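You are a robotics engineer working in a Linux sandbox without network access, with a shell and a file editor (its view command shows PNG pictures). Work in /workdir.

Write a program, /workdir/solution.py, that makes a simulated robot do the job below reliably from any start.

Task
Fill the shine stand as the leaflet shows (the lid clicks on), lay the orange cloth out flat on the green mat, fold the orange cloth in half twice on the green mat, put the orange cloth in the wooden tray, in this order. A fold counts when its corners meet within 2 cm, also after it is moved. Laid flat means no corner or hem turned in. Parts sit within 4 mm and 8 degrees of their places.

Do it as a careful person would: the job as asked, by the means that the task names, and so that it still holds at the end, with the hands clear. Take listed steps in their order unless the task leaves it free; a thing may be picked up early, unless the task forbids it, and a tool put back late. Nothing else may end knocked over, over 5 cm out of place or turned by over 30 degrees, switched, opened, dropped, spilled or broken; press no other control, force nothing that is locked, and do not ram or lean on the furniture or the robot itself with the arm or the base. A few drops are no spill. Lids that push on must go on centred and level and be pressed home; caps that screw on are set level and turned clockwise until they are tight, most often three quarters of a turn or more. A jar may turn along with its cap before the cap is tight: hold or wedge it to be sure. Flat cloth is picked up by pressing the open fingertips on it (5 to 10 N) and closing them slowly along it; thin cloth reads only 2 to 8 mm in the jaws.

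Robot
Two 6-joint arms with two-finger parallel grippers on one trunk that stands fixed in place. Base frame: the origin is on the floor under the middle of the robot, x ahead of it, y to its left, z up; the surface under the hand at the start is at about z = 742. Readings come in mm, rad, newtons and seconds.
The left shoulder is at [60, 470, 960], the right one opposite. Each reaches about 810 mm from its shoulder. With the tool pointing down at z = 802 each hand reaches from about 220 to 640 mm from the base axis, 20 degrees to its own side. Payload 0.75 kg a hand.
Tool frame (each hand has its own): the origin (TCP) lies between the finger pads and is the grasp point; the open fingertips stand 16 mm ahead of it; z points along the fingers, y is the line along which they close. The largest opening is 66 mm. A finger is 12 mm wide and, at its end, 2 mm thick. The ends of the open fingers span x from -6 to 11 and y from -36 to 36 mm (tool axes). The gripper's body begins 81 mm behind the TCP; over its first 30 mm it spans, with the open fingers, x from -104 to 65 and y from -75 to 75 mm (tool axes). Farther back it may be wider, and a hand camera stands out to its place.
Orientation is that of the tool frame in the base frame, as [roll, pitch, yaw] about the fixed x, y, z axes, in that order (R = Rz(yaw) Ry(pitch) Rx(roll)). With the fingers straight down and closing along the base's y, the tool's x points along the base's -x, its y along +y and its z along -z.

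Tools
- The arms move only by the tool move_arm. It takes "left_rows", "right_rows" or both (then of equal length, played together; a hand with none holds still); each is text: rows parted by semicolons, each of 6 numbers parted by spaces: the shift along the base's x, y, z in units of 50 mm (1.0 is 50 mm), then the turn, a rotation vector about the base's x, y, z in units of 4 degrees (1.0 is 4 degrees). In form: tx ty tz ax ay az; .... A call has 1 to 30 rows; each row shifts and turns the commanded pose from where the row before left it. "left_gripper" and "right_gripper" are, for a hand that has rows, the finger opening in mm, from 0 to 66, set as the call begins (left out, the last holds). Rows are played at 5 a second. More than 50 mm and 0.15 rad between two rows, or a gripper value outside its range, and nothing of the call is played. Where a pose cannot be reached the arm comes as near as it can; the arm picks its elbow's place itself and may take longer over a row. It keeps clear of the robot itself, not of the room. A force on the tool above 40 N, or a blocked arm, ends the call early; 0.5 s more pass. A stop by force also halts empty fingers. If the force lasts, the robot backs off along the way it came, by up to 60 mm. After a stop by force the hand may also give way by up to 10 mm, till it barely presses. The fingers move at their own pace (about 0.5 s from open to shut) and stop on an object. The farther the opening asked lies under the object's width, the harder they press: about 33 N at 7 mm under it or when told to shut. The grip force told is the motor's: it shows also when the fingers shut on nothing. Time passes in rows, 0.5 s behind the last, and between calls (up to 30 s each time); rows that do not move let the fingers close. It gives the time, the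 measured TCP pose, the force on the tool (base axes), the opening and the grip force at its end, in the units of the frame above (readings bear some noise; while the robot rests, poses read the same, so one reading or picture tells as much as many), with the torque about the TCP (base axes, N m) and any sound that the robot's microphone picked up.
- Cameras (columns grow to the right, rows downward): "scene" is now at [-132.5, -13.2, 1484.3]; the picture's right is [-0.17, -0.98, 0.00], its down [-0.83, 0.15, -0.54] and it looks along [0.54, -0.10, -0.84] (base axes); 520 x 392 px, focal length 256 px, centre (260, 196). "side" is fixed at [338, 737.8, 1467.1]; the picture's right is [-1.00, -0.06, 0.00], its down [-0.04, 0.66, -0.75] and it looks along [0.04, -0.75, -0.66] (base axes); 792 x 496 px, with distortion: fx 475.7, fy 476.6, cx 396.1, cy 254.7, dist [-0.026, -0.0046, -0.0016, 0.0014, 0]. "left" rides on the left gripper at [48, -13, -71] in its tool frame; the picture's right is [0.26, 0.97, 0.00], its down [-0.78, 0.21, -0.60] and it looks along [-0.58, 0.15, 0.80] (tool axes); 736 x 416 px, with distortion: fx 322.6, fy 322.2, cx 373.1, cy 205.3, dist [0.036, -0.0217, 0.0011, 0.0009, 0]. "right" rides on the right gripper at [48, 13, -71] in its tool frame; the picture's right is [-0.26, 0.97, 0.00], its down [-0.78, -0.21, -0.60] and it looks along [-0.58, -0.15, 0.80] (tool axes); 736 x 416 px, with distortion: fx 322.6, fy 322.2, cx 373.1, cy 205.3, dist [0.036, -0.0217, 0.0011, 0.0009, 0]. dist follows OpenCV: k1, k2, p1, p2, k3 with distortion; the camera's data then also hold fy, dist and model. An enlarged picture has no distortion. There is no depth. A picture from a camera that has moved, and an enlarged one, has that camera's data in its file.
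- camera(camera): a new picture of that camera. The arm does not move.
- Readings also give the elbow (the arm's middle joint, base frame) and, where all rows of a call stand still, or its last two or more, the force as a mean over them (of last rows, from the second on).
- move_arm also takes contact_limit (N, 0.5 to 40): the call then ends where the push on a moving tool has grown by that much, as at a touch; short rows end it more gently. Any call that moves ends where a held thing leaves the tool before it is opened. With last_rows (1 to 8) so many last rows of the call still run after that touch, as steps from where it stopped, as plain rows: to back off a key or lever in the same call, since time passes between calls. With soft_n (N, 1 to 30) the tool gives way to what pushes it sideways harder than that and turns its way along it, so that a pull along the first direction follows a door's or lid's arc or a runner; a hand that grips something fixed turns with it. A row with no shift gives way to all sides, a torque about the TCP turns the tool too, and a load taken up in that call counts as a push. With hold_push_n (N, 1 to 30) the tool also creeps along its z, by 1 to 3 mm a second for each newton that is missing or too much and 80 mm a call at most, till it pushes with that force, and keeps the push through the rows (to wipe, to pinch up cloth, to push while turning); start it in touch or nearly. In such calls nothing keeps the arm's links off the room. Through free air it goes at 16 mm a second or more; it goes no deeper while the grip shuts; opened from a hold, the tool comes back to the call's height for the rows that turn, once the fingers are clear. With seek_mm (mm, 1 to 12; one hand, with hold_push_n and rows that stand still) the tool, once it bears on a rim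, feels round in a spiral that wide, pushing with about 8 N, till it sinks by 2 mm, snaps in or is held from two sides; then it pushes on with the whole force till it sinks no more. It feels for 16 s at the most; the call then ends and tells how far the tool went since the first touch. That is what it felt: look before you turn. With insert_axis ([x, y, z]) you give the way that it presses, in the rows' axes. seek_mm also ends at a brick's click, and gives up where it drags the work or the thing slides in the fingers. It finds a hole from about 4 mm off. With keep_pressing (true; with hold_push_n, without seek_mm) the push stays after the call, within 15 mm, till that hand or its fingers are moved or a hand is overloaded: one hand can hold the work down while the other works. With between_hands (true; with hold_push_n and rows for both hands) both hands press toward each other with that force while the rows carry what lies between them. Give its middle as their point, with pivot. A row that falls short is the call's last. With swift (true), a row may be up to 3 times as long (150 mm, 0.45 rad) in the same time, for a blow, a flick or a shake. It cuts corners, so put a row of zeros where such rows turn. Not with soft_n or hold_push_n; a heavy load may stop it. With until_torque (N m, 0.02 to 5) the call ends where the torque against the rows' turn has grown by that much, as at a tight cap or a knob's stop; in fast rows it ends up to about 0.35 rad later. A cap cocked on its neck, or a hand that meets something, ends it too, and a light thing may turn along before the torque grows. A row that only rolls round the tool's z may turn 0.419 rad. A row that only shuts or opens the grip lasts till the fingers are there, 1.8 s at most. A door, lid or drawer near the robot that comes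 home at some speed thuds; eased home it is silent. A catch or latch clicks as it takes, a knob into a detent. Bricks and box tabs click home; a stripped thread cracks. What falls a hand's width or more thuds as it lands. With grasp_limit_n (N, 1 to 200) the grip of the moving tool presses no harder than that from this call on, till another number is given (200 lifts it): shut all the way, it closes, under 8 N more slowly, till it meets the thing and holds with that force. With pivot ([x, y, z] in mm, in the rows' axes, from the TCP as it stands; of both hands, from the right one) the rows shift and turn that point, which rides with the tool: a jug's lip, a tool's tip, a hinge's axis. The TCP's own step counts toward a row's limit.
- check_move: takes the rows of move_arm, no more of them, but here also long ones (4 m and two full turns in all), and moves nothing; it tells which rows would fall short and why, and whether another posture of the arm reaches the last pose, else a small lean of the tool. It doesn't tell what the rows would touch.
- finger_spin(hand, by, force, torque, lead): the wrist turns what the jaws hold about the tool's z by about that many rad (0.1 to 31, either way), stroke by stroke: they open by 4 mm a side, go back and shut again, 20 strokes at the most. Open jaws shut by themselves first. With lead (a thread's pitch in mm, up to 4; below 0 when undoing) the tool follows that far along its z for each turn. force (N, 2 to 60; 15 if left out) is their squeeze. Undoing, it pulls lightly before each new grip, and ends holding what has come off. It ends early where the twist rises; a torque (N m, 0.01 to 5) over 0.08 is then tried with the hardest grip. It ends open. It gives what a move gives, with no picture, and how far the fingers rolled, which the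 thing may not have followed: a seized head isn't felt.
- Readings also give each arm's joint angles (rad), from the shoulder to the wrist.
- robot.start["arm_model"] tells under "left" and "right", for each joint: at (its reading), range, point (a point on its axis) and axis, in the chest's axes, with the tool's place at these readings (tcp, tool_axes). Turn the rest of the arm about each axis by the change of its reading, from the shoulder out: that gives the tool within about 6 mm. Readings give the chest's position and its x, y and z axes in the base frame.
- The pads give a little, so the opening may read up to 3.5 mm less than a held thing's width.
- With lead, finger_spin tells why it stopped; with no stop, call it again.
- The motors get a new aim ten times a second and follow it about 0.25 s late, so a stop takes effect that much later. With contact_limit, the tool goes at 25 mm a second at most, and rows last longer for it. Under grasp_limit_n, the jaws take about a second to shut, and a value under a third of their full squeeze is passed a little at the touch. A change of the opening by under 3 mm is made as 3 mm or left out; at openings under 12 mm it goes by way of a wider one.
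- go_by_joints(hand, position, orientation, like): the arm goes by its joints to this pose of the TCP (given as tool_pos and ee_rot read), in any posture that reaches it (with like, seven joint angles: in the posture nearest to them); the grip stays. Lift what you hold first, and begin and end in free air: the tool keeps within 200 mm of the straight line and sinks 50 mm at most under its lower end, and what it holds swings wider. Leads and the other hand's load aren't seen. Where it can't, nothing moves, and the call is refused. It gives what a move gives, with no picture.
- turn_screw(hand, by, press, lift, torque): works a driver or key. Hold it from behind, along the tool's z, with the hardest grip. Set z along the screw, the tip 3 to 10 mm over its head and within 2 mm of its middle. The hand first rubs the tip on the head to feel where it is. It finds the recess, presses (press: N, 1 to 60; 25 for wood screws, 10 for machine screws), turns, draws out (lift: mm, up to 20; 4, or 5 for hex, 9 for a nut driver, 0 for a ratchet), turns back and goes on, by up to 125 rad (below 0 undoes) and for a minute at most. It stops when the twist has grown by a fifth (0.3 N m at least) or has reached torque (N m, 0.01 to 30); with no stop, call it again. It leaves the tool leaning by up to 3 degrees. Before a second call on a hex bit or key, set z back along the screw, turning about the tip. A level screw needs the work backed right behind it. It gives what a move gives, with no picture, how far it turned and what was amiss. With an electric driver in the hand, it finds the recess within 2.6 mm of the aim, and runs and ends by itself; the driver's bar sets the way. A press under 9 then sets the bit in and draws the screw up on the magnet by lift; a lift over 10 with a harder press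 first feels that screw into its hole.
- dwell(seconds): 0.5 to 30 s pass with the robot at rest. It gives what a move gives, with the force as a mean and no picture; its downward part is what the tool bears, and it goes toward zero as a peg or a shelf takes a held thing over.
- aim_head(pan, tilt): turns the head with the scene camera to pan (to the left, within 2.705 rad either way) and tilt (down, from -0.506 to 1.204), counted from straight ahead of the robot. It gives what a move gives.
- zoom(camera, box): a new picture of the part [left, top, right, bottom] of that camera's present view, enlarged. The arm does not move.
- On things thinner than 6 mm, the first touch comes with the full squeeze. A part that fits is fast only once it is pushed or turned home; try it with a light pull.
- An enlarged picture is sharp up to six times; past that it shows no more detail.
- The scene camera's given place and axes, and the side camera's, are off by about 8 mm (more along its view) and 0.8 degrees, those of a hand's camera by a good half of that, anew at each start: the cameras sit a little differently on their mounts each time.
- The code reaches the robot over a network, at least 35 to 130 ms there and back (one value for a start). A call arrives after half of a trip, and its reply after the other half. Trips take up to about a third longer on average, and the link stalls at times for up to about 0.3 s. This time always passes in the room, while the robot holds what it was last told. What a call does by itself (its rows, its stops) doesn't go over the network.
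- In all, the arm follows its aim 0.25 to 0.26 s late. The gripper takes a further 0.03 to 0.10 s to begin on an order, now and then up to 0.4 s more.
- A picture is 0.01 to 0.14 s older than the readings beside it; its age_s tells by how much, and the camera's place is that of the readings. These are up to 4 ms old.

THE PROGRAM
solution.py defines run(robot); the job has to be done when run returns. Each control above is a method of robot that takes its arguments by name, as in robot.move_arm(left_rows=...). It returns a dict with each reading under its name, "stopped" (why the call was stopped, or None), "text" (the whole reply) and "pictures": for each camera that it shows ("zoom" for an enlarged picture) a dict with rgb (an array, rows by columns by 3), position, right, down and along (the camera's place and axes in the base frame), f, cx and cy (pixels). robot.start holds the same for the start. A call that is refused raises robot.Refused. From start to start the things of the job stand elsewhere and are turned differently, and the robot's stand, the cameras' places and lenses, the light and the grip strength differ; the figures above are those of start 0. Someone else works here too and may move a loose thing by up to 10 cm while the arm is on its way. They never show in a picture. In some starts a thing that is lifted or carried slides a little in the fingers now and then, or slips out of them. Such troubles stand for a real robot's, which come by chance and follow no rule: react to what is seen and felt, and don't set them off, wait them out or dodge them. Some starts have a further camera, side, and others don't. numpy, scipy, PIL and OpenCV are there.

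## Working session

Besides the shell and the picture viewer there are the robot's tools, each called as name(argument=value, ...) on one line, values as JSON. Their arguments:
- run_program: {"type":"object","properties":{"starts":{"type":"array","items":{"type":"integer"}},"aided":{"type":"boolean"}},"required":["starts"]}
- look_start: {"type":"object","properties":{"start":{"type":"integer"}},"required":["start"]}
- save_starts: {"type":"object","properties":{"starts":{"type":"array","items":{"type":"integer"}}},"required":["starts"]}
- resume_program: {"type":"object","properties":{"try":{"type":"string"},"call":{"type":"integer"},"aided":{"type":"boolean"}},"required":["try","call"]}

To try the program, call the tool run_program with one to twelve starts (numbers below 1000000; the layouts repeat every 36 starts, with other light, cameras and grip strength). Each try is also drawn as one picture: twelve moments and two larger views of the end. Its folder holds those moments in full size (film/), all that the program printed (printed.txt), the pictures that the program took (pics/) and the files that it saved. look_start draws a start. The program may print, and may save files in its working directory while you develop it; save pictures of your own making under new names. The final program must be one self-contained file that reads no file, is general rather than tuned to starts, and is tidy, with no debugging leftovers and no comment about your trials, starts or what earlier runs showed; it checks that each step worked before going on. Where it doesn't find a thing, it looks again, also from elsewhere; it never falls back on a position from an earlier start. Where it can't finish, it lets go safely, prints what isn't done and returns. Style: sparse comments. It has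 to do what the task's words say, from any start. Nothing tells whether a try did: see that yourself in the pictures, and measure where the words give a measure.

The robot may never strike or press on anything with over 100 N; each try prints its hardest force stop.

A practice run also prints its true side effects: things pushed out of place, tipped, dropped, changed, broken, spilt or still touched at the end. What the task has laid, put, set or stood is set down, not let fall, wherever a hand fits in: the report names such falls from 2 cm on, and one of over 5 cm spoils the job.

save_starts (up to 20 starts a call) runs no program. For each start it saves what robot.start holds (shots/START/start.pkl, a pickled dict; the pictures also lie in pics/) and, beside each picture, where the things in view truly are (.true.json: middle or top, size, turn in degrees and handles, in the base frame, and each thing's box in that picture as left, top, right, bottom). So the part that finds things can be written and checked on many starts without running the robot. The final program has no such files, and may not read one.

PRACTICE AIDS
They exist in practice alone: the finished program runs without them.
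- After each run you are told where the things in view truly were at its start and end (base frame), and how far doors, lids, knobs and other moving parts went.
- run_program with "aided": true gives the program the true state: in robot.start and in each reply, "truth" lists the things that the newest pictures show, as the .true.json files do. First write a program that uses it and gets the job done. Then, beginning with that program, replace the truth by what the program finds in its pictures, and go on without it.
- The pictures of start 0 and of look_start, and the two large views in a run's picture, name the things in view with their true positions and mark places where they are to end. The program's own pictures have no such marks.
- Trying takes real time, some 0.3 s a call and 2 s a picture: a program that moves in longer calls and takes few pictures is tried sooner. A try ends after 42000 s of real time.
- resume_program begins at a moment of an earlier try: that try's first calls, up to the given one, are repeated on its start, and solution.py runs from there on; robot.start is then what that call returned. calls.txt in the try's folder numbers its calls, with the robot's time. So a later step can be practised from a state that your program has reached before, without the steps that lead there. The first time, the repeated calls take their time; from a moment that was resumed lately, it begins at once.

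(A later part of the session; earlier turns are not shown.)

run_program(starts=[74,75,76,82,83,89,109,115,120,156,121,116], aided=true)

```text
start 74: the program ran to its end; ended at 562 s after 364 calls; force stops 0; side effects: none; picture: runs/081_start74/film.png
truly, at the start (base frame, mm): small wax tin middle [346.0, 220.0, 754.0], turned -91.0 degrees; white lotion bottle middle [277.0, 337.0, 775.0], turned 16.0 degrees; red shine brush middle [412.0, 205.0, 755.0], turned -93.0 degrees; dauber middle [405.0, 330.0, 797.0], turned -90.0 degrees; blue tin lid middle [487.0, 374.0, 745.0], turned 3.0 degrees; orange cloth middle [465.0, -57.0, 753.0], its own corners [[538.0, 55.0, 744.0], [622.0, -76.0, 743.0], [438.0, -206.0, 743.0], [276.0, 5.0, 743.0]], 52% lying open; green mat top [495.0, -100.0, 742.0], turned -90.0 degrees; wooden tray top [465.0, -450.0, 745.0], turned -90.0 degrees; steel shank middle [355.0, 450.0, 762.0], turned 0.0 degrees; cork filler middle [460.0, 450.0, 762.0], turned 0.0 degrees; pale heel lift middle [355.0, 541.0, 763.0], turned -90.0 degrees; dark heel lift middle [460.0, 541.0, 763.0], turned -90.0 degrees
truly, at the end (base frame, mm): small wax tin middle [495.0, 276.0, 762.0], turned -76.0 degrees; white lotion bottle middle [496.0, 179.0, 783.0], turned 15.0 degrees; red shine brush middle [556.0, 250.0, 763.0], turned -90.0 degrees; dauber middle [556.0, 158.0, 801.0], turned -107.0 degrees; blue tin lid middle [495.0, 276.0, 774.0], turned -72.0 degrees; orange cloth middle [364.0, -34.0, 750.0], its own corners [[320.0, -149.0, 745.0], [452.0, -107.0, 743.0], [481.0, -73.0, 743.0], [476.0, -21.0, 750.0]], 30% lying open; green mat top [495.0, -100.0, 742.0], turned -90.0 degrees; wooden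 tray top [465.0, -450.0, 745.0], turned -90.0 degrees; steel shank middle [355.0, 450.0, 762.0], turned 0.0 degrees; pale heel lift middle [355.0, 541.0, 763.0], turned -90.0 degrees; wooden tray middle [465.0, -450.0, 753.0], turned -90.0 degrees; dark heel lift middle [355.0, 636.0, 763.0], turned -90.0 degrees; cork filler middle [460.0, 450.0, 762.0], turned 0.0 degrees; dark heel lift middle [460.0, 541.0, 763.0], turned -90.0 degrees; pale heel lift middle [460.0, 636.0, 763.0], turned -90.0 degrees; steel toe plate middle [566.0, 538.0, 761.0], turned -90.0 degrees
Laying the cloth out again: a move was cut short
Laying the cloth out again: the cloth does not lie flat
Laying the cloth out again: a move was cut short
Laying the cloth out again: a move was cut short
Laying the cloth out again: a move was cut short
Stopped: the cloth could not be folded neatly. Not done: lay the cloth flat and fold it twice; put the cloth in the tray.

start 75: the program ran to its end; ended at 507 s after 346 calls; force stops 0; side effects: none; picture: runs/081_start75/film.png
truly, at the start (base frame, mm): small wax tin middle [305.0, 183.0, 754.0], turned 148.0 degrees; white lotion bottle middle [502.0, 366.0, 775.0], turned 154.0 degrees; red shine brush middle [406.0, 233.0, 755.0], turned -81.0 degrees; dauber middle [405.0, 330.0, 797.0], turned -90.0 degrees; blue tin lid middle [332.0, 305.0, 745.0], turned -2.0 degrees; orange cloth middle [461.0, -102.0, 753.0], its own corners [[550.0, -2.0, 744.0], [613.0, -147.0, 743.0], [410.0, -242.0, 743.0], [287.0, -8.0, 743.0]], 52% lying open; green mat top [495.0, -100.0, 742.0], turned -90.0 degrees; wooden tray top [465.0, -450.0, 745.0], turned -90.0 degrees; steel shank middle [355.0, 450.0, 762.0], turned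 0.0 degrees; cork filler middle [460.0, 450.0, 762.0], turned 0.0 degrees
truly, at the end (base frame, mm): small wax tin middle [495.0, 275.0, 762.0], turned 178.0 degrees; white lotion bottle middle [496.0, 179.0, 783.0], turned 140.0 degrees; red shine brush middle [556.0, 251.0, 763.0], turned -90.0 degrees; dauber middle [555.0, 159.0, 801.0], turned -106.0 degrees; blue tin lid middle [495.0, 275.0, 774.0], turned -2.0 degrees; orange cloth middle [463.0, -447.0, 750.0], its own corners [[557.0, -378.0, 755.0], [545.0, -377.0, 746.0], [552.0, -380.0, 746.0], [540.0, -378.0, 752.0]], 26% lying open; green mat top [495.0, -100.0, 742.0], turned -90.0 degrees; wooden tray top [465.0, -450.0, 745.0], turned -90.0 degrees; steel shank middle [355.0, 450.0, 762.0], turned 0.0 degrees; pale heel lift middle [355.0, 541.0, 763.0], turned -90.0 degrees; cork filler middle [460.0, 450.0, 762.0], turned 0.0 degrees; dark heel lift middle [355.0, 636.0, 763.0], turned -90.0 degrees; dark heel lift middle [460.0, 541.0, 763.0], turned -90.0 degrees; wooden tray middle [465.0, -450.0, 753.0], turned -90.0 degrees; pale heel lift middle [460.0, 636.0, 763.0], turned -90.0 degrees; steel toe plate middle [566.0, 538.0, 761.0], turned -90.0 degrees
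The job is done.

start 76: the program ran to its end; ended at 569 s after 374 calls; force stops 0; side effects: none; picture: runs/081_start76/film.png
truly, at the start (base frame, mm): small wax tin middle [480.0, 358.0, 754.0], turned 55.0 degrees; white lotion bottle middle [297.0, 305.0, 775.0], turned -129.0 degrees; red shine brush middle [370.0, 193.0, 755.0], turned 87.0 degrees; dauber middle [405.0, 330.0, 797.0], turned -90.0 degrees; blue tin lid middle [298.0, 380.0, 745.0], turned 7.0 degrees; orange cloth middle [519.0, -73.0, 753.0], its own corners [[587.0, 41.0, 745.0], [676.0, -89.0, 743.0], [500.0, -219.0, 743.0], [331.0, -14.0, 743.0]], 52% lying open; green mat top [495.0, -100.0, 742.0], turned -90.0 degrees; wooden tray top [465.0, -450.0, 745.0], turned -90.0 degrees; steel shank middle [355.0, 450.0, 762.0], turned 0.0 degrees; cork filler middle [460.0, 450.0, 762.0], turned 0.0 degrees; pale heel lift middle [355.0, 541.0, 763.0], turned -90.0 degrees; dark heel lift middle [460.0, 541.0, 763.0], turned -90.0 degrees
truly, at the end (base frame, mm): small wax tin middle [497.0, 275.0, 762.0], turned -48.0 degrees; white lotion bottle middle [495.0, 179.0, 783.0], turned -128.0 degrees; red shine brush middle [557.0, 250.0, 763.0], turned 90.0 degrees; dauber middle [555.0, 159.0, 801.0], turned -111.0 degrees; blue tin lid middle [497.0, 275.0, 774.0], turned 50.0 degrees; orange cloth middle [481.0, -101.0, 757.0], its own corners [[465.0, -197.0, 743.0], [474.0, -92.0, 743.0], [482.0, -48.0, 743.0], [508.0, -152.0, 745.0]], 25% lying open; green mat top [495.0, -100.0, 742.0], turned -90.0 degrees; wooden tray top [465.0, -450.0, 745.0], turned -90.0 degrees; steel shank middle [355.0, 450.0, 762.0], turned 0.0 degrees; pale heel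 lift middle [355.0, 541.0, 763.0], turned -90.0 degrees; cork filler middle [460.0, 450.0, 762.0], turned 0.0 degrees; dark heel lift middle [355.0, 636.0, 763.0], turned -90.0 degrees; dark heel lift middle [460.0, 541.0, 763.0], turned -90.0 degrees; wooden tray middle [465.0, -450.0, 753.0], turned -90.0 degrees; pale heel lift middle [460.0, 636.0, 763.0], turned -90.0 degrees; steel toe plate middle [566.0, 538.0, 761.0], turned -90.0 degrees
Laying the cloth out again: a move was cut short
Laying the cloth out again: the cloth does not lie flat
Trying again: no two corners of the cloth are in sight
Trying again: no two corners of the cloth are in sight
Trying again: no two corners of the cloth are in sight
Laying the cloth out again: no two corners of the cloth are in sight
Trying again: no two corners of the cloth are in sight
Trying again: no two corners of the cloth are in sight
Trying again: no two corners of the cloth are in sight
Laying the cloth out again: no two corners of the cloth are in sight
Trying again: no two corners of the cloth are in sight
Trying again: no two corners of the cloth are in sight
Trying again: no two corners of the cloth are in sight
Laying the cloth out again: no two corners of the cloth are in sight
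Stopped: the cloth could not be folded neatly. Not done: lay the cloth flat and fold it twice; put the cloth in the tray.

start 82: the program ran to its end; ended at 559 s after 372 calls; force stops 0; side effects: none; picture: runs/081_start82/film.png
truly, at the start (base frame, mm): small wax tin middle [313.0, 166.0, 754.0], turned 143.0 degrees; white lotion bottle middle [367.0, 383.0, 775.0], turned 167.0 degrees; red shine brush middle [405.0, 229.0, 755.0], turned -80.0 degrees; dauber middle [405.0, 330.0, 797.0], turned -90.0 degrees; blue tin lid middle [320.0, 289.0, 745.0], turned -137.0 degrees; orange cloth middle [512.0, -77.0, 753.0], its own corners [[587.0, 33.0, 743.0], [668.0, -104.0, 743.0], [482.0, -224.0, 743.0], [328.0, -10.0, 745.0]], 52% lying open; green mat top [495.0, -100.0, 742.0], turned -90.0 degrees; wooden tray top [465.0, -450.0, 745.0], turned -90.0 degrees; steel shank middle [355.0, 450.0, 762.0], turned 0.0 degrees; cork filler middle [460.0, 450.0, 762.0], turned 0.0 degrees; pale heel lift middle [355.0, 541.0, 763.0], turned -90.0 degrees; dark heel lift middle [460.0, 541.0, 763.0], turned -90.0 degrees
truly, at the end (base frame, mm): small wax tin middle [495.0, 275.0, 762.0], turned 159.0 degrees; white lotion bottle middle [495.0, 181.0, 783.0], turned 174.0 degrees; red shine brush middle [555.0, 251.0, 763.0], turned -90.0 degrees; dauber middle [556.0, 159.0, 801.0], turned -105.0 degrees; blue tin lid middle [495.0, 275.0, 774.0], turned -154.0 degrees; orange cloth middle [504.0, -31.0, 754.0], its own corners [[461.0, -44.0, 743.0], [440.0, -206.0, 743.0], [521.0, 64.0, 743.0], [495.0, 98.0, 759.0]], 34% lying open; green mat top [495.0, -100.0, 742.0], turned -90.0 degrees; wooden tray top [465.0,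 -450.0, 745.0], turned -90.0 degrees; steel shank middle [355.0, 450.0, 762.0], turned 0.0 degrees; pale heel lift middle [355.0, 541.0, 763.0], turned -90.0 degrees; cork filler middle [460.0, 450.0, 762.0], turned 0.0 degrees; dark heel lift middle [355.0, 636.0, 763.0], turned -90.0 degrees; dark heel lift middle [460.0, 541.0, 763.0], turned -90.0 degrees; wooden tray middle [465.0, -450.0, 753.0], turned -90.0 degrees; pale heel lift middle [460.0, 636.0, 763.0], turned -90.0 degrees; steel toe plate middle [566.0, 538.0, 761.0], turned -90.0 degrees
Laying the cloth out again: a move was cut short
Laying the cloth out again: a move was cut short
Trying again: the pinch missed
Trying again: the pinch missed
Trying again: the cloth was moved
Trying again: no two corners of the cloth are in sight
Trying again: no two corners of the cloth are in sight
Trying again: no two corners of the cloth are in sight
Laying the cloth out again: no two corners of the cloth are in sight
Trying again: no two corners of the cloth are in sight
Trying again: no two corners of the cloth are in sight
Trying again: no two corners of the cloth are in sight
Laying the cloth out again: no two corners of the cloth are in sight
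Trying again: no two corners of the cloth are in sight
Trying again: no two corners of the cloth are in sight
Trying again: no two corners of the cloth are in sight
Laying the cloth out again: no two corners of the cloth are in sight
Stopped: the cloth could not be folded neatly. Not done: lay the cloth flat and fold it twice; put the cloth in the tray.

start 83: the program ran to its end; ended at 530 s after 347 calls; force stops 2, the hardest at 98 N; side effects: none; picture: runs/081_start83/film.png
truly, at the start (base frame, mm): small wax tin middle [325.0, 147.0, 754.0], turned -152.0 degrees; white lotion bottle middle [306.0, 364.0, 775.0], turned -131.0 degrees; red shine brush middle [414.0, 207.0, 755.0], turned -83.0 degrees; dauber middle [405.0, 330.0, 797.0], turned -90.0 degrees; blue tin lid middle [334.0, 255.0, 745.0], turned 135.0 degrees; orange cloth middle [540.0, -94.0, 752.0], its own corners [[645.0, -12.0, 744.0], [682.0, -166.0, 743.0], [461.0, -225.0, 743.0], [384.0, 28.0, 743.0]], 53% lying open; green mat top [495.0, -100.0, 742.0], turned -90.0 degrees; wooden tray top [465.0, -450.0, 745.0], turned -90.0 degrees; steel shank middle [355.0, 450.0, 762.0], turned 0.0 degrees; cork filler middle [460.0, 450.0, 762.0], turned 0.0 degrees; pale heel lift middle [355.0, 541.0, 763.0], turned -90.0 degrees; dark heel lift middle [460.0, 541.0, 763.0], turned -90.0 degrees
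truly, at the end (base frame, mm): small wax tin middle [495.0, 276.0, 762.0], turned -138.0 degrees; white lotion bottle middle [495.0, 181.0, 783.0], turned -132.0 degrees; red shine brush middle [556.0, 250.0, 763.0], turned -90.0 degrees; dauber middle [558.0, 157.0, 801.0], turned -105.0 degrees; blue tin lid middle [495.0, 276.0, 774.0], turned 149.0 degrees; orange cloth middle [433.0, -78.0, 746.0], its own corners [[301.0, -120.0, 743.0], [323.0, -11.0, 744.0], [582.0, 80.0, 743.0], [601.0, -202.0, 753.0]], 83% lying open; green mat top [495.0, -100.0, 742.0], turned -90.0 degrees; wooden tray top [465.0, -450.0, 745.0], turned -90.0 degrees; steel shank middle [355.0, 450.0, 762.0], turned 0.0 degrees; pale heel lift middle [355.0, 541.0, 763.0], turned -90.0 degrees; cork filler middle [460.0, 450.0, 762.0], turned 0.0 degrees; dark heel lift middle [355.0, 636.0, 763.0], turned -90.0 degrees; dark heel lift middle [460.0, 541.0, 763.0], turned -90.0 degrees; wooden tray middle [465.0, -450.0, 753.0], turned -90.0 degrees; pale heel lift middle [460.0, 636.0, 763.0], turned -90.0 degrees; steel toe plate middle [566.0, 538.0, 761.0], turned -90.0 degrees
Laying the cloth out again: a move was cut short
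Laying the cloth out again: a move was cut short
Laying the cloth out again: the cloth does not lie flat
Laying the cloth out again: a move was cut short
Laying the cloth out again: a move was cut short
Stopped: the cloth could not be folded neatly. Not done: lay the cloth flat and fold it twice; put the cloth in the tray.

start 89: the program ran to its end; ended at 461 s after 330 calls; force stops 0; side effects: none; picture: runs/081_start89/film.png
truly, at the start (base frame, mm): small wax tin middle [301.0, 134.0, 756.0], turned 109.0 degrees; white lotion bottle middle [296.0, 389.0, 775.0], turned -10.0 degrees; red shine brush middle [397.0, 216.0, 755.0], turned 93.0 degrees; dauber middle [405.0, 330.0, 797.0], turned -90.0 degrees; blue tin lid middle [315.0, 254.0, 745.0], turned 102.0 degrees; orange cloth middle [494.0, -130.0, 753.0], its own corners [[604.0, -54.0, 744.0], [631.0, -209.0, 743.0], [413.0, -253.0, 743.0], [347.0, 1.0, 743.0]], 52% lying open; green mat top [495.0, -100.0, 742.0], turned -90.0 degrees; wooden tray top [465.0, -450.0, 745.0], turned -90.0 degrees; steel shank middle [355.0, 450.0, 762.0], turned 0.0 degrees; cork filler middle [460.0, 450.0, 762.0], turned 0.0 degrees
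truly, at the end (base frame, mm): white lotion bottle middle [495.0, 180.0, 783.0], turned -23.0 degrees; red shine brush middle [555.0, 251.0, 763.0], turned 90.0 degrees; dauber middle [557.0, 158.0, 801.0], turned -107.0 degrees; blue tin lid middle [495.0, 276.0, 774.0], turned 118.0 degrees; orange cloth middle [333.0, -84.0, 752.0], its own corners [[405.0, -32.0, 743.0], [331.0, -187.0, 743.0], [373.0, -236.0, 743.0], [381.0, -73.0, 752.0]], 31% lying open; green mat top [495.0, -100.0, 742.0], turned -90.0 degrees; wooden tray top [465.0, -450.0, 745.0], turned -90.0 degrees; steel shank middle [355.0, 450.0, 762.0], turned 0.0 degrees; pale heel lift middle [355.0, 541.0, 763.0], turned -90.0 degrees; cork filler middle [460.0, 450.0, 762.0], turned 0.0 degrees; dark heel lift middle [355.0, 636.0, 763.0], turned -90.0 degrees; dark heel lift middle [460.0, 541.0, 763.0], turned -90.0 degrees; wooden tray middle [465.0, -450.0, 753.0], turned -90.0 degrees; pale heel lift middle [460.0, 636.0, 763.0], turned -90.0 degrees; steel toe plate middle [566.0, 538.0, 761.0], turned -90.0 degrees; ribbed top piece middle [565.0, 636.0, 763.0], turned -90.0 degrees
Laying the cloth out again: a move was cut short
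Laying the cloth out again: the cloth does not lie flat
Trying again: no two corners of the cloth are in sight
Trying again: no two corners of the cloth are in sight
Trying again: no two corners of the cloth are in sight
Laying the cloth out again: no two corners of the cloth are in sight
Trying again: no two corners of the cloth are in sight
Trying again: no two corners of the cloth are in sight
Trying again: no two corners of the cloth are in sight
Laying the cloth out again: no two corners of the cloth are in sight
Trying again: no two corners of the cloth are in sight
Trying again: no two corners of the cloth are in sight
Trying again: no two corners of the cloth are in sight
Laying the cloth out again: no two corners of the cloth are in sight
Stopped: the cloth could not be folded neatly. Not done: lay the cloth flat and fold it twice; put the cloth in the tray.

start 109: the program ran to its end; ended at 532 s after 356 calls; force stops 0; side effects: none; picture: runs/081_start109/film.png
truly, at the start (base frame, mm): small wax tin middle [241.0, 160.0, 754.0], turned 138.0 degrees; white lotion bottle middle [260.0, 334.0, 775.0], turned 57.0 degrees; red shine brush middle [347.0, 161.0, 756.0], turned 128.0 degrees; dauber middle [355.0, 330.0, 797.0], turned -90.0 degrees; blue tin lid middle [252.0, 263.0, 745.0], turned 96.0 degrees; orange cloth middle [457.0, -59.0, 753.0], its own corners [[545.0, 43.0, 744.0], [607.0, -102.0, 743.0], [417.0, -199.0, 743.0], [280.0, 29.0, 743.0]], 52% lying open; green mat top [445.0, -100.0, 742.0], turned -90.0 degrees; wooden tray top [415.0, -450.0, 745.0], turned -90.0 degrees; cork filler middle [410.0, 450.0, 762.0], turned 0.0 degrees; steel shank middle [305.0, 450.0, 762.0], turned 0.0 degrees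; dark heel lift middle [410.0, 541.0, 763.0], turned -90.0 degrees; pale heel lift middle [305.0, 541.0, 763.0], turned -90.0 degrees
truly, at the end (base frame, mm): small wax tin middle [445.0, 276.0, 762.0], turned 110.0 degrees; white lotion bottle middle [445.0, 181.0, 783.0], turned 29.0 degrees; red shine brush middle [506.0, 250.0, 763.0], turned 90.0 degrees; dauber middle [504.0, 160.0, 801.0], turned -90.0 degrees; blue tin lid middle [445.0, 276.0, 774.0], turned 112.0 degrees; orange cloth middle [459.0, -50.0, 754.0], its own corners [[559.0, -25.0, 744.0], [469.0, -168.0, 743.0], [499.0, -209.0, 743.0], [487.0, -56.0, 770.0]], 31% lying open; green mat top [445.0, -100.0, 742.0], turned -90.0 degrees; wooden tray top [415.0, -450.0, 745.0], turned -90.0 degrees; steel shank middle [305.0, 450.0, 762.0], turned 0.0 degrees; pale heel lift middle [305.0, 541.0, 763.0], turned -90.0 degrees; cork filler middle [410.0, 450.0, 762.0], turned 0.0 degrees; dark heel lift middle [410.0, 541.0, 763.0], turned -90.0 degrees; wooden tray middle [415.0, -450.0, 753.0], turned -90.0 degrees; dark heel lift middle [305.0, 636.0, 763.0], turned -90.0 degrees; pale heel lift middle [410.0, 636.0, 763.0], turned -90.0 degrees; steel toe plate middle [516.0, 538.0, 761.0], turned -90.0 degrees
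Laying the cloth out again: a move was cut short
Laying the cloth out again: the cloth does not lie flat
Trying again: the pinch missed
Trying again: no two corners of the cloth are in sight
Trying again: no two corners of the cloth are in sight
Trying again: no two corners of the cloth are in sight
Laying the cloth out again: no two corners of the cloth are in sight
Trying again: no two corners of the cloth are in sight
Trying again: no two corners of the cloth are in sight
Trying again: no two corners of the cloth are in sight
Laying the cloth out again: no two corners of the cloth are in sight
Trying again: no two corners of the cloth are in sight
Trying again: no two corners of the cloth are in sight
Trying again: no two corners of the cloth are in sight
Laying the cloth out again: no two corners of the cloth are in sight
Stopped: the cloth could not be folded neatly. Not done: lay the cloth flat and fold it twice; put the cloth in the tray.

start 115: the program ran to its end; ended at 694 s after 443 calls; force stops 0; side effects: none; picture: runs/081_start115/film.png
truly, at the start (base frame, mm): small wax tin middle [250.0, 124.0, 754.0], turned -81.0 degrees; white lotion bottle middle [274.0, 306.0, 775.0], turned 52.0 degrees; red shine brush middle [348.0, 124.0, 755.0], turned 99.0 degrees; dauber middle [355.0, 280.0, 797.0], turned -90.0 degrees; blue tin lid middle [246.0, 223.0, 745.0], turned 100.0 degrees; orange cloth middle [448.0, -110.0, 753.0], its own corners [[516.0, 4.0, 744.0], [603.0, -128.0, 743.0], [424.0, -259.0, 743.0], [261.0, -54.0, 743.0]], 51% lying open; green mat top [445.0, -150.0, 742.0], turned -90.0 degrees; wooden tray top [415.0, -500.0, 745.0], turned -90.0 degrees; steel shank middle [305.0, 400.0, 762.0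], turned 0.0 degrees
truly, at the end (base frame, mm): small wax tin middle [446.0, 225.0, 762.0], turned -112.0 degrees; white lotion bottle middle [445.0, 131.0, 783.0], turned 37.0 degrees; red shine brush middle [505.0, 200.0, 763.0], turned 90.0 degrees; dauber middle [505.0, 111.0, 801.0], turned -115.0 degrees; blue tin lid middle [446.0, 225.0, 774.0], turned 145.0 degrees; orange cloth middle [364.0, -166.0, 751.0], its own corners [[369.0, -289.0, 743.0], [375.0, -271.0, 743.0], [278.0, 16.0, 752.0], [502.0, -60.0, 743.0]], 50% lying open; green mat top [445.0, -150.0, 742.0], turned -90.0 degrees; wooden tray top [415.0, -500.0, 745.0], turned -90.0 degrees; pale heel lift middle [305.0, 491.0, 763.0], turned -90.0 degrees; steel shank middle [305.0, 400.0, 762.0], turned 0.0 degrees; dark heel lift middle [305.0, 586.0, 763.0], turned -90.0 degrees; dark heel lift middle [410.0, 491.0, 763.0], turned -90.0 degrees; cork filler middle [410.0, 400.0, 762.0], turned 0.0 degrees; wooden tray middle [415.0, -500.0, 753.0], turned -90.0 degrees; pale heel lift middle [410.0, 586.0, 763.0], turned -90.0 degrees; steel toe plate middle [516.0, 488.0, 761.0], turned -90.0 degrees
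Laying the cloth out again: a move was cut short
Laying the cloth out again: the cloth does not lie flat
Trying again: the cloth was moved
Laying the cloth out again: a move was cut short
Trying again: the cloth was moved
Trying again: the pinch missed
Laying the cloth out again: a move was cut short
Trying again: the cloth was moved
Laying the cloth out again: the cloth does not lie flat
Stopped: the cloth could not be folded neatly. Not done: lay the cloth flat and fold it twice; put the cloth in the tray.

start 120: the program ran to its end; ended at 600 s after 392 calls; force stops 0; side effects: none; picture: runs/081_start120/film.png
truly, at the start (base frame, mm): small wax tin middle [349.0, 92.0, 754.0], turned -71.0 degrees; white lotion bottle middle [372.0, 274.0, 775.0], turned 178.0 degrees; red shine brush middle [445.0, 120.0, 755.0], turned -109.0 degrees; dauber middle [455.0, 230.0, 797.0], turned -90.0 degrees; blue tin lid middle [451.0, 293.0, 745.0], turned 69.0 degrees; orange cloth middle [505.0, -187.0, 753.0], its own corners [[593.0, -87.0, 744.0], [657.0, -232.0, 743.0], [455.0, -328.0, 743.0], [330.0, -95.0, 743.0]], 52% lying open; green mat top [545.0, -200.0, 742.0], turned -90.0 degrees; wooden tray top [515.0, -550.0, 745.0], turned -90.0 degrees; steel shank middle [405.0, 350.0, 762.0], turned 0.0 degrees; cork filler middle [510.0, 350.0, 762.0], turned 0.0 degrees; pale heel lift middle [405.0, 441.0, 763.0], turned -90.0 degrees; dark heel lift middle [510.0, 441.0, 763.0], turned -90.0 degrees
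truly, at the end (base frame, mm): small wax tin middle [545.0, 176.0, 762.0], turned -56.0 degrees; white lotion bottle middle [545.0, 80.0, 783.0], turned -167.0 degrees; red shine brush middle [606.0, 150.0, 763.0], turned 90.0 degrees; dauber middle [605.0, 59.0, 801.0], turned -76.0 degrees; blue tin lid middle [545.0, 176.0, 774.0], turned 144.0 degrees; orange cloth middle [509.0, -540.0, 750.0], its own corners [[602.0, -467.0, 749.0], [582.0, -467.0, 746.0], [592.0, -470.0, 746.0], [591.0, -468.0, 749.0]], 26% lying open; green mat top [545.0, -200.0, 742.0], turned -90.0 degrees; wooden tray top [515.0, -550.0, 745.0], turned -90.0 degrees; pale heel lift middle [405.0, 441.0, 763.0], turned -90.0 degrees; dark heel lift middle [405.0, 536.0, 763.0], turned -90.0 degrees; steel shank middle [405.0, 350.0, 762.0], turned 0.0 degrees; dark heel lift middle [510.0, 441.0, 763.0], turned -90.0 degrees; pale heel lift middle [510.0, 536.0, 763.0], turned -90.0 degrees; wooden tray middle [515.0, -550.0, 753.0], turned -90.0 degrees; cork filler middle [510.0, 350.0, 762.0], turned 0.0 degrees; steel toe plate middle [616.0, 439.0, 761.0], turned -90.0 degrees
The job is done.

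start 156: the program ran to its end; ended at 579 s after 384 calls; force stops 0; side effects: none; picture: runs/081_start156/film.png
truly, at the start (base frame, mm): small wax tin middle [349.0, 92.0, 754.0], turned -71.0 degrees; white lotion bottle middle [372.0, 274.0, 775.0], turned 178.0 degrees; red shine brush middle [445.0, 120.0, 755.0], turned -109.0 degrees; dauber middle [455.0, 230.0, 797.0], turned -90.0 degrees; blue tin lid middle [451.0, 293.0, 745.0], turned 69.0 degrees; orange cloth middle [505.0, -187.0, 753.0], its own corners [[593.0, -87.0, 744.0], [657.0, -232.0, 743.0], [455.0, -328.0, 743.0], [330.0, -96.0, 743.0]], 52% lying open; green mat top [545.0, -200.0, 742.0], turned -90.0 degrees; wooden tray top [515.0, -550.0, 745.0], turned -90.0 degrees; steel shank middle [405.0, 350.0, 762.0], turned 0.0 degrees; cork filler middle [510.0, 350.0, 762.0], turned 0.0 degrees; pale heel lift middle [405.0, 441.0, 763.0], turned -90.0 degrees
truly, at the end (base frame, mm): small wax tin middle [545.0, 176.0, 762.0], turned -53.0 degrees; white lotion bottle middle [545.0, 81.0, 783.0], turned 129.0 degrees; red shine brush middle [607.0, 150.0, 763.0], turned 90.0 degrees; dauber middle [606.0, 59.0, 801.0], turned -74.0 degrees; blue tin lid middle [545.0, 176.0, 774.0], turned 144.0 degrees; orange cloth middle [508.0, -542.0, 751.0], its own corners [[603.0, -474.0, 753.0], [582.0, -471.0, 746.0], [593.0, -472.0, 746.0], [597.0, -482.0, 751.0]], 25% lying open; green mat top [545.0, -200.0, 742.0], turned -90.0 degrees; wooden tray top [515.0, -550.0, 745.0], turned -90.0 degrees; pale heel lift middle [405.0, 441.0, 763.0], turned -90.0 degrees; dark heel lift middle [405.0, 536.0, 763.0], turned -90.0 degrees; steel shank middle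 [405.0, 350.0, 762.0], turned 0.0 degrees; dark heel lift middle [510.0, 441.0, 763.0], turned -90.0 degrees; pale heel lift middle [510.0, 536.0, 763.0], turned -90.0 degrees; cork filler middle [510.0, 350.0, 762.0], turned 0.0 degrees; wooden tray middle [515.0, -550.0, 753.0], turned -90.0 degrees; steel toe plate middle [616.0, 438.0, 761.0], turned -90.0 degrees
Laying the cloth out again: the cloth does not lie flat
The job is done.

start 121: the program ran to its end; ended at 507 s after 324 calls; force stops 0; side effects: none; picture: runs/081_start121/film.png
truly, at the start (base frame, mm): small wax tin middle [331.0, 129.0, 754.0], turned -23.0 degrees; white lotion bottle middle [351.0, 288.0, 775.0], turned -96.0 degrees; red shine brush middle [439.0, 118.0, 755.0], turned 20.0 degrees; dauber middle [455.0, 280.0, 797.0], turned -90.0 degrees; blue tin lid middle [340.0, 217.0, 745.0], turned -145.0 degrees; orange cloth middle [578.0, -201.0, 753.0], its own corners [[678.0, -114.0, 744.0], [723.0, -265.0, 743.0], [512.0, -332.0, 743.0], [418.0, -89.0, 743.0]], 52% lying open; green mat top [545.0, -150.0, 742.0], turned -90.0 degrees; wooden tray top [515.0, -500.0, 745.0], turned -90.0 degrees; steel shank middle [405.0, 400.0, 762.0], turned 0.0 degrees; cork filler middle [510.0, 400.0, 762.0], turned 0.0 degrees; wooden tray middle [515.0, -500.0, 753.0], turned -90.0 degrees; pale heel lift middle [405.0, 491.0, 763.0], turned -90.0 degrees
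truly, at the end (base frame, mm): small wax tin middle [545.0, 226.0, 762.0], turned -7.0 degrees; white lotion bottle middle [546.0, 129.0, 783.0], turned -96.0 degrees; red shine brush middle [607.0, 199.0, 763.0], turned -90.0 degrees; dauber middle [607.0, 108.0, 801.0], turned -90.0 degrees; blue tin lid middle [545.0, 226.0, 774.0], turned 140.0 degrees; orange cloth middle [384.0, -154.0, 751.0], its own corners [[408.0, -295.0, 743.0], [500.0, -106.0, 743.0], [498.0, -78.0, 743.0], [405.0, -278.0, 743.0]], 31% lying open; green mat top [545.0, -150.0, 742.0], turned -90.0 degrees; wooden tray top [515.0, -500.0, 745.0], turned -90.0 degrees; pale heel lift middle [405.0, 491.0, 763.0], turned -90.0 degrees; steel shank middle [405.0, 400.0, 762.0], turned 0.0 degrees; dark heel lift middle [405.0, 586.0, 763.0], turned -90.0 degrees; dark heel lift middle [510.0, 491.0, 763.0], turned -90.0 degrees; cork filler middle [510.0, 400.0, 762.0], turned 0.0 degrees; wooden tray middle [515.0, -500.0, 753.0], turned -90.0 degrees; pale heel lift middle [510.0, 586.0, 763.0], turned -90.0 degrees; steel toe plate middle [616.0, 488.0, 761.0], turned -90.0 degrees
Laying the cloth out again: a move was cut short
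Laying the cloth out again: the cloth does not lie flat
Laying the cloth out again: a move was cut short
Laying the cloth out again: a move was cut short
Laying the cloth out again: a move was cut short
Stopped: the cloth could not be folded neatly. Not done: lay the cloth flat and fold it twice; put the cloth in the tray.

start 116: the program ran to its end; ended at 515 s after 345 calls; force stops 0; side effects: none; picture: runs/081_start116/film.png
truly, at the start (base frame, mm): small wax tin middle [295.0, 96.0, 754.0], turned 152.0 degrees; white lotion bottle middle [288.0, 283.0, 775.0], turned -95.0 degrees; red shine brush middle [386.0, 135.0, 755.0], turned 112.0 degrees; dauber middle [405.0, 230.0, 797.0], turned -90.0 degrees; blue tin lid middle [295.0, 211.0, 745.0], turned -87.0 degrees; orange cloth middle [543.0, -166.0, 753.0], its own corners [[643.0, -80.0, 744.0], [688.0, -232.0, 743.0], [471.0, -297.0, 743.0], [381.0, -54.0, 743.0]], 52% lying open; green mat top [495.0, -200.0, 742.0], turned -90.0 degrees; wooden tray top [465.0, -550.0, 745.0], turned -90.0 degrees; steel shank middle [355.0, 350.0, 762.0], turned 0.0 degrees; cork filler middle [460.0, 350.0, 762.0], turned 0.0 degrees
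truly, at the end (base frame, mm): small wax tin middle [495.0, 176.0, 762.0], turned -179.0 degrees; white lotion bottle middle [496.0, 81.0, 783.0], turned -80.0 degrees; red shine brush middle [555.0, 151.0, 763.0], turned 90.0 degrees; dauber middle [556.0, 59.0, 801.0], turned -106.0 degrees; blue tin lid middle [495.0, 176.0, 774.0], turned -176.0 degrees; orange cloth middle [349.0, -107.0, 756.0], its own corners [[291.0, -83.0, 743.0], [413.0, -92.0, 744.0], [453.0, -126.0, 771.0], [440.0, -159.0, 749.0]], 21% lying open; green mat top [495.0, -200.0, 742.0], turned -90.0 degrees; wooden tray top [465.0, -550.0, 745.0], turned -90.0 degrees; pale heel lift middle [355.0, 441.0, 763.0], turned -90.0 degrees; dark heel lift middle [355.0, 536.0, 763.0], turned -90.0 degrees; steel shank middle [355.0, 350.0, 762.0], turned 0.0 degrees; dark heel lift middle [460.0, 441.0, 763.0], turned -90.0 degrees; pale heel lift middle [460.0, 536.0, 763.0], turned -90.0 degrees; wooden tray middle [465.0, -550.0, 753.0], turned -90.0 degrees; cork filler middle [460.0, 350.0, 762.0], turned 0.0 degrees; steel toe plate middle [566.0, 438.0, 761.0], turned -90.0 degrees
Laying the cloth out again: a move was cut short
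Laying the cloth out again: a move was cut short
Laying the cloth out again: a move was cut short
Laying the cloth out again: the cloth does not lie flat
Trying again: no two corners of the cloth are in sight
Trying again: no two corners of the cloth are in sight
Trying again: no two corners of the cloth are in sight
Laying the cloth out again: no two corners of the cloth are in sight
Stopped: the cloth could not be folded neatly. Not done: lay the cloth flat and fold it twice; put the cloth in the tray.
```

```bash
cd /workdir; python3 dev/rep.py 081 | sed 's/turn -*[0-9].*drift/../'; for d in runs/081_*; do echo -n "${d#runs/} "; grep -hE "RESULT (unpat|f2|face|stow)" $d/log.txt | sed 's/RESULT//; /stow/s/\[\[.*//' | tr '\n' ' '; echo; done; grep -h -B1 DOUBT runs/081_*/log.txt | grep -v "^--" | paste - - | cut -c1-110
```

```text
74:  z2 e199  0.99  z2 e204  1.0  F1 9 (5,-6,2|1,-8,1)  .. [-19,-6] [[13,165],[-16,210]]  !TEXT 308 right hand out of reach, approached as far as the arm can: ro  !SAY fold_again a move was cut short  !TEXT 310 right hand out of reach, approached as far as the arm can: ro  z8 e175  0.3  !SAY flatten the cloth does not lie flat  !STOPPED 338 stopped in row 1 (right hand): the arm was blocked (hand o  !TEXT 338 the left forearm leant on something, up to 22 N  !SAY turn_over a move was cut short  !STOPPED 347 stopped in row 1 (right hand): the arm was blocked (hand o  !TEXT 347 the left forearm leant on something, up to 16 N  !SAY spread a move was cut short  !TEXT 355 left hand out of reach, approached as far as the arm can: row  !STOPPED 356 stopped (right hand): the arm was blocked (hand on the oth  !TEXT 356 the left forearm leant on something, up to 31 N  !SAY turn_over a move was cut short  !REFUSED 359 go_by_joints it found no way there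; nothing moved  !REFUSED 359 go_by_joints it found no way there; nothing moved  !TROUBLE the cloth could not be folded neatly  stand 99
75:  z2 e204  0.98  z2 e207  0.99  F1 8 (6,-3,2|-3,-7,0)  .. [-14,-5] [[18,169],[23,166]]  F2 16 (-2,-1|-7,4|-2,-4|-4,8)  jaw 3.0  END 17 dy 6,-2,2  !DONE  stand 99
76:  z2 e201  0.98  z2 e205  0.99  F1 8 (2,-4,2|2,-7,2)  .. [-20,-7] [[12,166],[16,162]]  !TEXT 305 right hand out of reach, approached as far as the arm can: ro  !SAY fold_again a move was cut short  !TEXT 307 right hand out of reach, approached as far as the arm can: ro  z15 e176  0.25  !SAY flatten the cloth does not lie flat  turn_over 43,45  !SAY spread no two corners of the cloth are in sight  !SAY spread no two corners of the cloth are in sight  !SAY spread no two corners of the cloth are in sight  !SAY spread no two corners of the cloth are in sight  !SAY spread no two corners of the cloth are in sight  !SAY spread no two corners of the cloth are in sight  !SAY spread no two corners of the cloth are in sight  !SAY spread no two corners of the cloth are in sight  !SAY turn_over no two corners of the cloth are in sight  !SAY turn_over no two corners of the cloth are in sight  !SAY turn_over no two corners of the cloth are in sight  !SAY turn_over no two corners of the cloth are in sight  !TROUBLE the cloth could not be folded neatly  stand 99
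82:  z2 e203  0.99  z2 e206  0.99  F1 9 (6,-2,2|-2,-9,0)  .. [-24,-7] [[9,168],[14,160]]  !TEXT 269 right hand out of reach, approached as far as the arm can: ro  !SAY fold_again a move was cut short  !TEXT 271 right hand out of reach, approached as far as the arm can: ro  !STOPPED 286 stopped in row 21 (right hand): the held thing left the to  !SAY spread a move was cut short  !SAY turn_over the pinch missed  !SAY turn_over the pinch missed  !SAY turn_over the cloth was moved  turn_over 34,142  !SAY spread no two corners of the cloth are in sight  !SAY spread no two corners of the cloth are in sight  !SAY spread no two corners of the cloth are in sight  !SAY spread no two corners of the cloth are in sight  !SAY spread no two corners of the cloth are in sight  !SAY spread no two corners of the cloth are in sight  !SAY spread no two corners of the cloth are in sight  !SAY spread no two corners of the cloth are in sight  !SAY turn_over no two corners of the cloth are in sight  !SAY turn_over no two corners of the cloth are in sight  !SAY turn_over no two corners of the cloth are in sight  !SAY turn_over no two corners of the cloth are in sight  !TROUBLE the cloth could not be folded neatly  stand 99
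83:  z2 e200  0.99  z2 e208  1.0  F1 7 (5,-4,2|-3,-5,0)  .. [-27,-5] [[5,170],[15,165]]  !TEXT 273 right hand out of reach, approached as far as the arm can: ro  !SAY fold_again a move was cut short  !TEXT 275 right hand out of reach, approached as far as the arm can: ro  !STOPPED 290 stopped in row 13 (left hand): the held thing left the too  !SAY spread a move was cut short  turn_over -154,172  z11 e194  0.83  !SAY flatten the cloth does not lie flat  !STOPPED 338 stopped in row 17 (left hand): the force on the tool passe  !SAY spread a move was cut short  !STOPPED 343 stopped in row 17 (left hand): the force on the tool passe  !SAY turn_over a move was cut short  !TROUBLE the cloth could not be folded neatly  stand 99
89:  z2 e203  0.99  z2 e205  0.99  F1 7 (5,-3,3|-2,-6,0)  .. [-19,-5] [[8,169],[11,163]]  !TEXT 278 right hand out of reach, approached as far as the arm can: ro  !SAY fold_again a move was cut short  !TEXT 280 right hand out of reach, approached as far as the arm can: ro  z10 e164  0.31  !SAY flatten the cloth does not lie flat  !SAY turn_over no two corners of the cloth are in sight  !SAY turn_over no two corners of the cloth are in sight  !SAY turn_over no two corners of the cloth are in sight  !SAY turn_over no two corners of the cloth are in sight  !SAY spread no two corners of the cloth are in sight  !SAY spread no two corners of the cloth are in sight  !SAY spread no two corners of the cloth are in sight  !SAY spread no two corners of the cloth are in sight  !SAY turn_over no two corners of the cloth are in sight  !SAY turn_over no two corners of the cloth are in sight  !SAY turn_over no two corners of the cloth are in sight  !SAY turn_over no two corners of the cloth are in sight  !TROUBLE the cloth could not be folded neatly  stand 99
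109:  z2 e190  0.97  z2 e200  0.99  F1 8 (7,-3,2|0,-6,0)  .. [-24,-6] [[7,167],[14,161]]  !TEXT 269 right hand out of reach, approached as far as the arm can: ro  !SAY fold_again a move was cut short  !TEXT 271 right hand out of reach, approached as far as the arm can: ro  z11 e85  0.26  !SAY flatten the cloth does not lie flat  !STOPPED 307 stopped in row 3 (right hand): the held thing left the too  !SAY turn_over the pinch missed  turn_over -72,-31  !SAY spread no two corners of the cloth are in sight  !SAY spread no two corners of the cloth are in sight  !SAY spread no two corners of the cloth are in sight  !SAY spread no two corners of the cloth are in sight  !SAY spread no two corners of the cloth are in sight  !SAY spread no two corners of the cloth are in sight  !SAY spread no two corners of the cloth are in sight  !SAY spread no two corners of the cloth are in sight  !SAY turn_over no two corners of the cloth are in sight  !SAY turn_over no two corners of the cloth are in sight  !SAY turn_over no two corners of the cloth are in sight  !SAY turn_over no two corners of the cloth are in sight  !TROUBLE the cloth could not be folded neatly  stand 99
115:  z1 e178  0.99  z1 e185  1.0  F1 13 (7,-3,3|-11,-5,0)  .. [-19,-7] [[13,168],[16,166]]  !TEXT 270 right hand out of reach, approached as far as the arm can: ro  !SAY fold_again a move was cut short  !TEXT 272 right hand out of reach, approached as far as the arm can: ro  z22 e133  0.24  !SAY flatten the cloth does not lie flat  turn_over 47,168  !SAY spread the cloth was moved  !TEXT 320 left hand out of reach, approached as far as the arm can: row  !TEXT 322 right hand out of reach, approached as far as the arm can: ro  !TEXT 326 left hand out of reach, approached as far as the arm can: row  !SAY spread a move was cut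 short  !TEXT 329 left hand out of reach, approached as far as the arm can: row  !REFUSED 329 go_by_joints it found no way there; nothing moved  !TEXT 330 right hand out of reach, approached as far as the arm can: ro  !TEXT 337 left hand out of reach, approached as far as the arm can: row  !TEXT 340 left hand out of reach, approached as far as the arm can: row  !TEXT 343 left hand out of reach, approached as far as the arm can: row  !SAY spread the cloth was moved  !STOPPED 353 stopped in row 2 (left hand): the arm was blocked (hand on  !TEXT 356 left hand out of reach, approached as far as the arm can: row  !TEXT 359 left hand out of reach, approached as far as the arm can: row  !TEXT 366 right hand out of reach, approached as far as the arm can: ro  !SAY spread the pinch missed  !TEXT 382 left hand out of reach, approached as far as the arm can: row  !REFUSED 382 go_by_joints it found no way there; nothing moved  !REFUSED 382 go_by_joints it found no way there; nothing moved  !SAY spread a move was cut short  !TEXT 383 left hand out of reach, approached as far as the arm can: row  !REFUSED 383 go_by_joints it found no way there; nothing moved  !TEXT 384 right hand out of reach, approached as far as the arm can: ro  !REFUSED 384 go_by_joints it found no way there; nothing moved  !SAY turn_over the cloth was moved  turn_over -131,130  z10 e167  0.5  !SAY flatten the cloth does not lie flat  !TROUBLE the cloth could not be folded neatly  stand 99
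116:  z3 e204  0.99  z2 e210  1.0  F1 8 (4,-4,2|-3,-6,0)  .. [-18,-6] [[15,167],[20,162]]  !TEXT 272 right hand out of reach, approached as far as the arm can: ro  !SAY fold_again a move was cut short  !TEXT 274 right hand out of reach, approached as far as the arm can: ro  !TEXT 282 left hand out of reach, approached as far as the arm can: row  !TEXT 287 left hand out of reach, approached as far as the arm can: row  !SAY spread a move was cut short  !TEXT 305 left hand out of reach, approached as far as the arm can: row  !SAY turn_over a move was cut short  !TEXT 308 left hand out of reach, approached as far as the arm can: row  z29 e204  0.21  !SAY flatten the cloth does not lie flat  !SAY turn_over no two corners of the cloth are in sight  !SAY turn_over no two corners of the cloth are in sight  !SAY turn_over no two corners of the cloth are in sight  !SAY turn_over no two corners of the cloth are in sight  !TROUBLE the cloth could not be folded neatly  stand 99
120:  z2 e209  0.99  z2 e209  0.99  F1 10 (7,-3,2|-7,-6,-2)  .. [-22,-7] [[12,165],[16,162]]  F2 19 (-4,-7|-5,10|-3,-3|-6,0)  jaw 3.5  END 20 dy 3,-4,2  !DONE  stand 99
121:  z2 e200  0.99  z1 e203  1.0  F1 7 (3,-6,2|-3,-4,0)  .. [-21,-6] [[9,170],[16,165]]  !TEXT 283 right hand out of reach, approached as far as the arm can: ro  !SAY fold_again a move was cut short  !TEXT 285 right hand out of reach, approached as far as the arm can: ro  z1 e145  0.31  !SAY flatten the cloth does not lie flat  !TEXT 310 left hand out of reach, approached as far as the arm can: row  !SAY turn_over a move was cut short  !TEXT 315 left hand out of reach, approached as far as the arm can: row  !SAY spread a move was cut short  !TEXT 320 left hand out of reach, approached as far as the arm can: row  !SAY turn_over a move was cut short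  !TROUBLE the cloth could not be folded neatly  stand 99
156:  z2 e204  0.96  !SAY flatten the cloth does not lie flat  z1 e206  0.99  z1 e209  1.0  F1 9 (-1,-7,0|-4,-8,0)  .. [-15,-5] [[11,168],[15,166]]  F2 17 (4,1|-6,8|-1,-4|-10,-1)  jaw 3.4  END 22 dy 14,7,6  !DONE  stand 99
081_start109  unpat xy 16 3d 18 [[8,-4,8],[-6,4,1],[-2,-4,1],[-2,2,9]] 
081_start115  unpat xy 15 3d 16 [[-2,2,12],[-3,13,1],[-3,-2,1],[-4,11,9]] 
081_start116  unpat xy 13 3d 16 [[0,-5,9],[-4,7,1],[-1,-3,1],[-5,2,7]] 
081_start120  f2 xy 17 3d 19 [[-4,-7,9],[-5,10,1],[-3,-3,1],[-6,0,7]]  face xy 17 3d 18  stow xy 20 3d 20  
081_start121  unpat xy 12 3d 14 [[1,0,11],[-4,3,1],[-3,-4,1],[-8,7,9]] 
081_start156  f2 xy 14 3d 17 [[4,1,12],[-6,8,1],[-1,-4,1],[-10,-1,15]]  face xy 15 3d 16  stow xy 21 3d 22  
081_start74  unpat xy 17 3d 18 [[5,7,12],[-6,2,1],[0,-3,1],[0,14,8]] 
081_start75  f2 xy 12 3d 16 [[-2,-1,16],[-7,4,1],[-2,-4,1],[-4,8,10]]  face xy 12 3d 16  stow xy 17 3d 17  
081_start76  unpat xy 11 3d 13 [[1,-4,9],[-6,2,1],[-2,-5,1],[-7,2,8]] 
081_start82  unpat xy 12 3d 13 [[-3,-5,7],[-7,6,1],[-2,-5,1],[-9,1,6]] 
081_start83  unpat xy 12 3d 14 [[-1,-2,12],[-6,4,1],[-1,-4,1],[-5,7,9]] 
081_start89  unpat xy 11 3d 13 [[5,-4,9],[-2,4,1],[2,-5,1],[-4,2,8]] 
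  placed 1.0 [ 0.3 -0.6  0.4] [ 0.4  0.8 -0. ] TRUE 0.2 -0.3 -0.5 t0	  DOUBT True
  placed 0.95 [-1.1  1.5  0.6] [0.7 0.2 0. ] TRUE -1.1 1.4 0.0 t0	  DOUBT True
  placed 0.8 [ 0.7 -0.5 -1. ] [ 0.  -0.  -0.2] TRUE 0.1 -0.2 0.0 t0	  DOUBT True
  placed 0.84 [-0.8  0.1 -0. ] [-0.1 -0.1 -0. ] TRUE -0.9 -0.2 0.0 t0	  DOUBT True
  placed 1.0 [-0.2 -0.3 -0.5] [ 0.3 -0.2  0. ] TRUE -0.9 0.1 0.0 t1	  DOUBT True
  placed 1.0 [-1.1  0.3  0.1] [0.3 0.8 0. ] TRUE -1.3 -0.0 -0.5 t0	  DOUBT True
  placed 0.95 [ 0.2  1.  -0.2] [0.5 0.1 0. ] TRUE -0.2 0.7 0.0 t0	  DOUBT True
  placed 0.86 [ 0.9  0.2 -1.5] [-0.2  0.  -0. ] TRUE -0.3 -0.1 0.0 t0	  DOUBT True
  placed 0.85 [-0.3 -0.7 -0.5] [-0.1 -0.1 -0. ] TRUE -0.5 -1.0 0.0 t0	  DOUBT True
  placed 0.98 [ 0.1 -0.1 -0.6] [0.1 0.1 0. ] TRUE -0.5 -0.8 0.0 t0	  DOUBT True
  placed 1.0 [-0.4 -0.3  0.1] [ 0.6  0.9 -0. ] TRUE -0.1 -0.2 -0.5 t0	  DOUBT True
  placed 0.95 [-0.7 -0.   0.2] [0.5 0.  0. ] TRUE -0.7 0.2 0.0 t0	  DOUBT True
  placed 0.91 [ 0.4  0.6 -0.7] [-0.2 -0.  -0.1] TRUE -0.1 0.8 0.0 t0	  DOUBT True
  placed 0.86 [-0.6 -1.4  0.1] [ 0.1 -0.3  0. ] TRUE -0.2 -1.1 0.0 t0	  DOUBT True
  placed 0.94 [-0.6  0.4  0.1] [-0.4 -0.6 -0. ] TRUE -1.2 0.1 0.0 t1	  DOUBT True
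  placed 1.0 [-1.1 -0.4  0.5] [0.4 0.9 0. ] TRUE -1.0 0.1 -0.5 t0	  DOUBT True
  placed 0.95 [1.9 0.8 0.4] [ 0.1 -0.2  0. ] TRUE 2.1 0.5 0.0 t0	  DOUBT True
  placed 0.85 [ 0.9 -0.7 -0.7] [ 0.2  0.  -0.4] TRUE 0.9 0.0 0.0 t0	  DOUBT True
  placed 0.86 [-1.3 -0.4  0.7] [ 0.  -0.4 -0. ] TRUE -1.3 -0.8 0.0 t0	  DOUBT True
  placed 0.94 [-0.8  0.4 -0.1] [-0.5 -0.8  0. ] TRUE -1.3 0.3 0.0 t1	  DOUBT True
```

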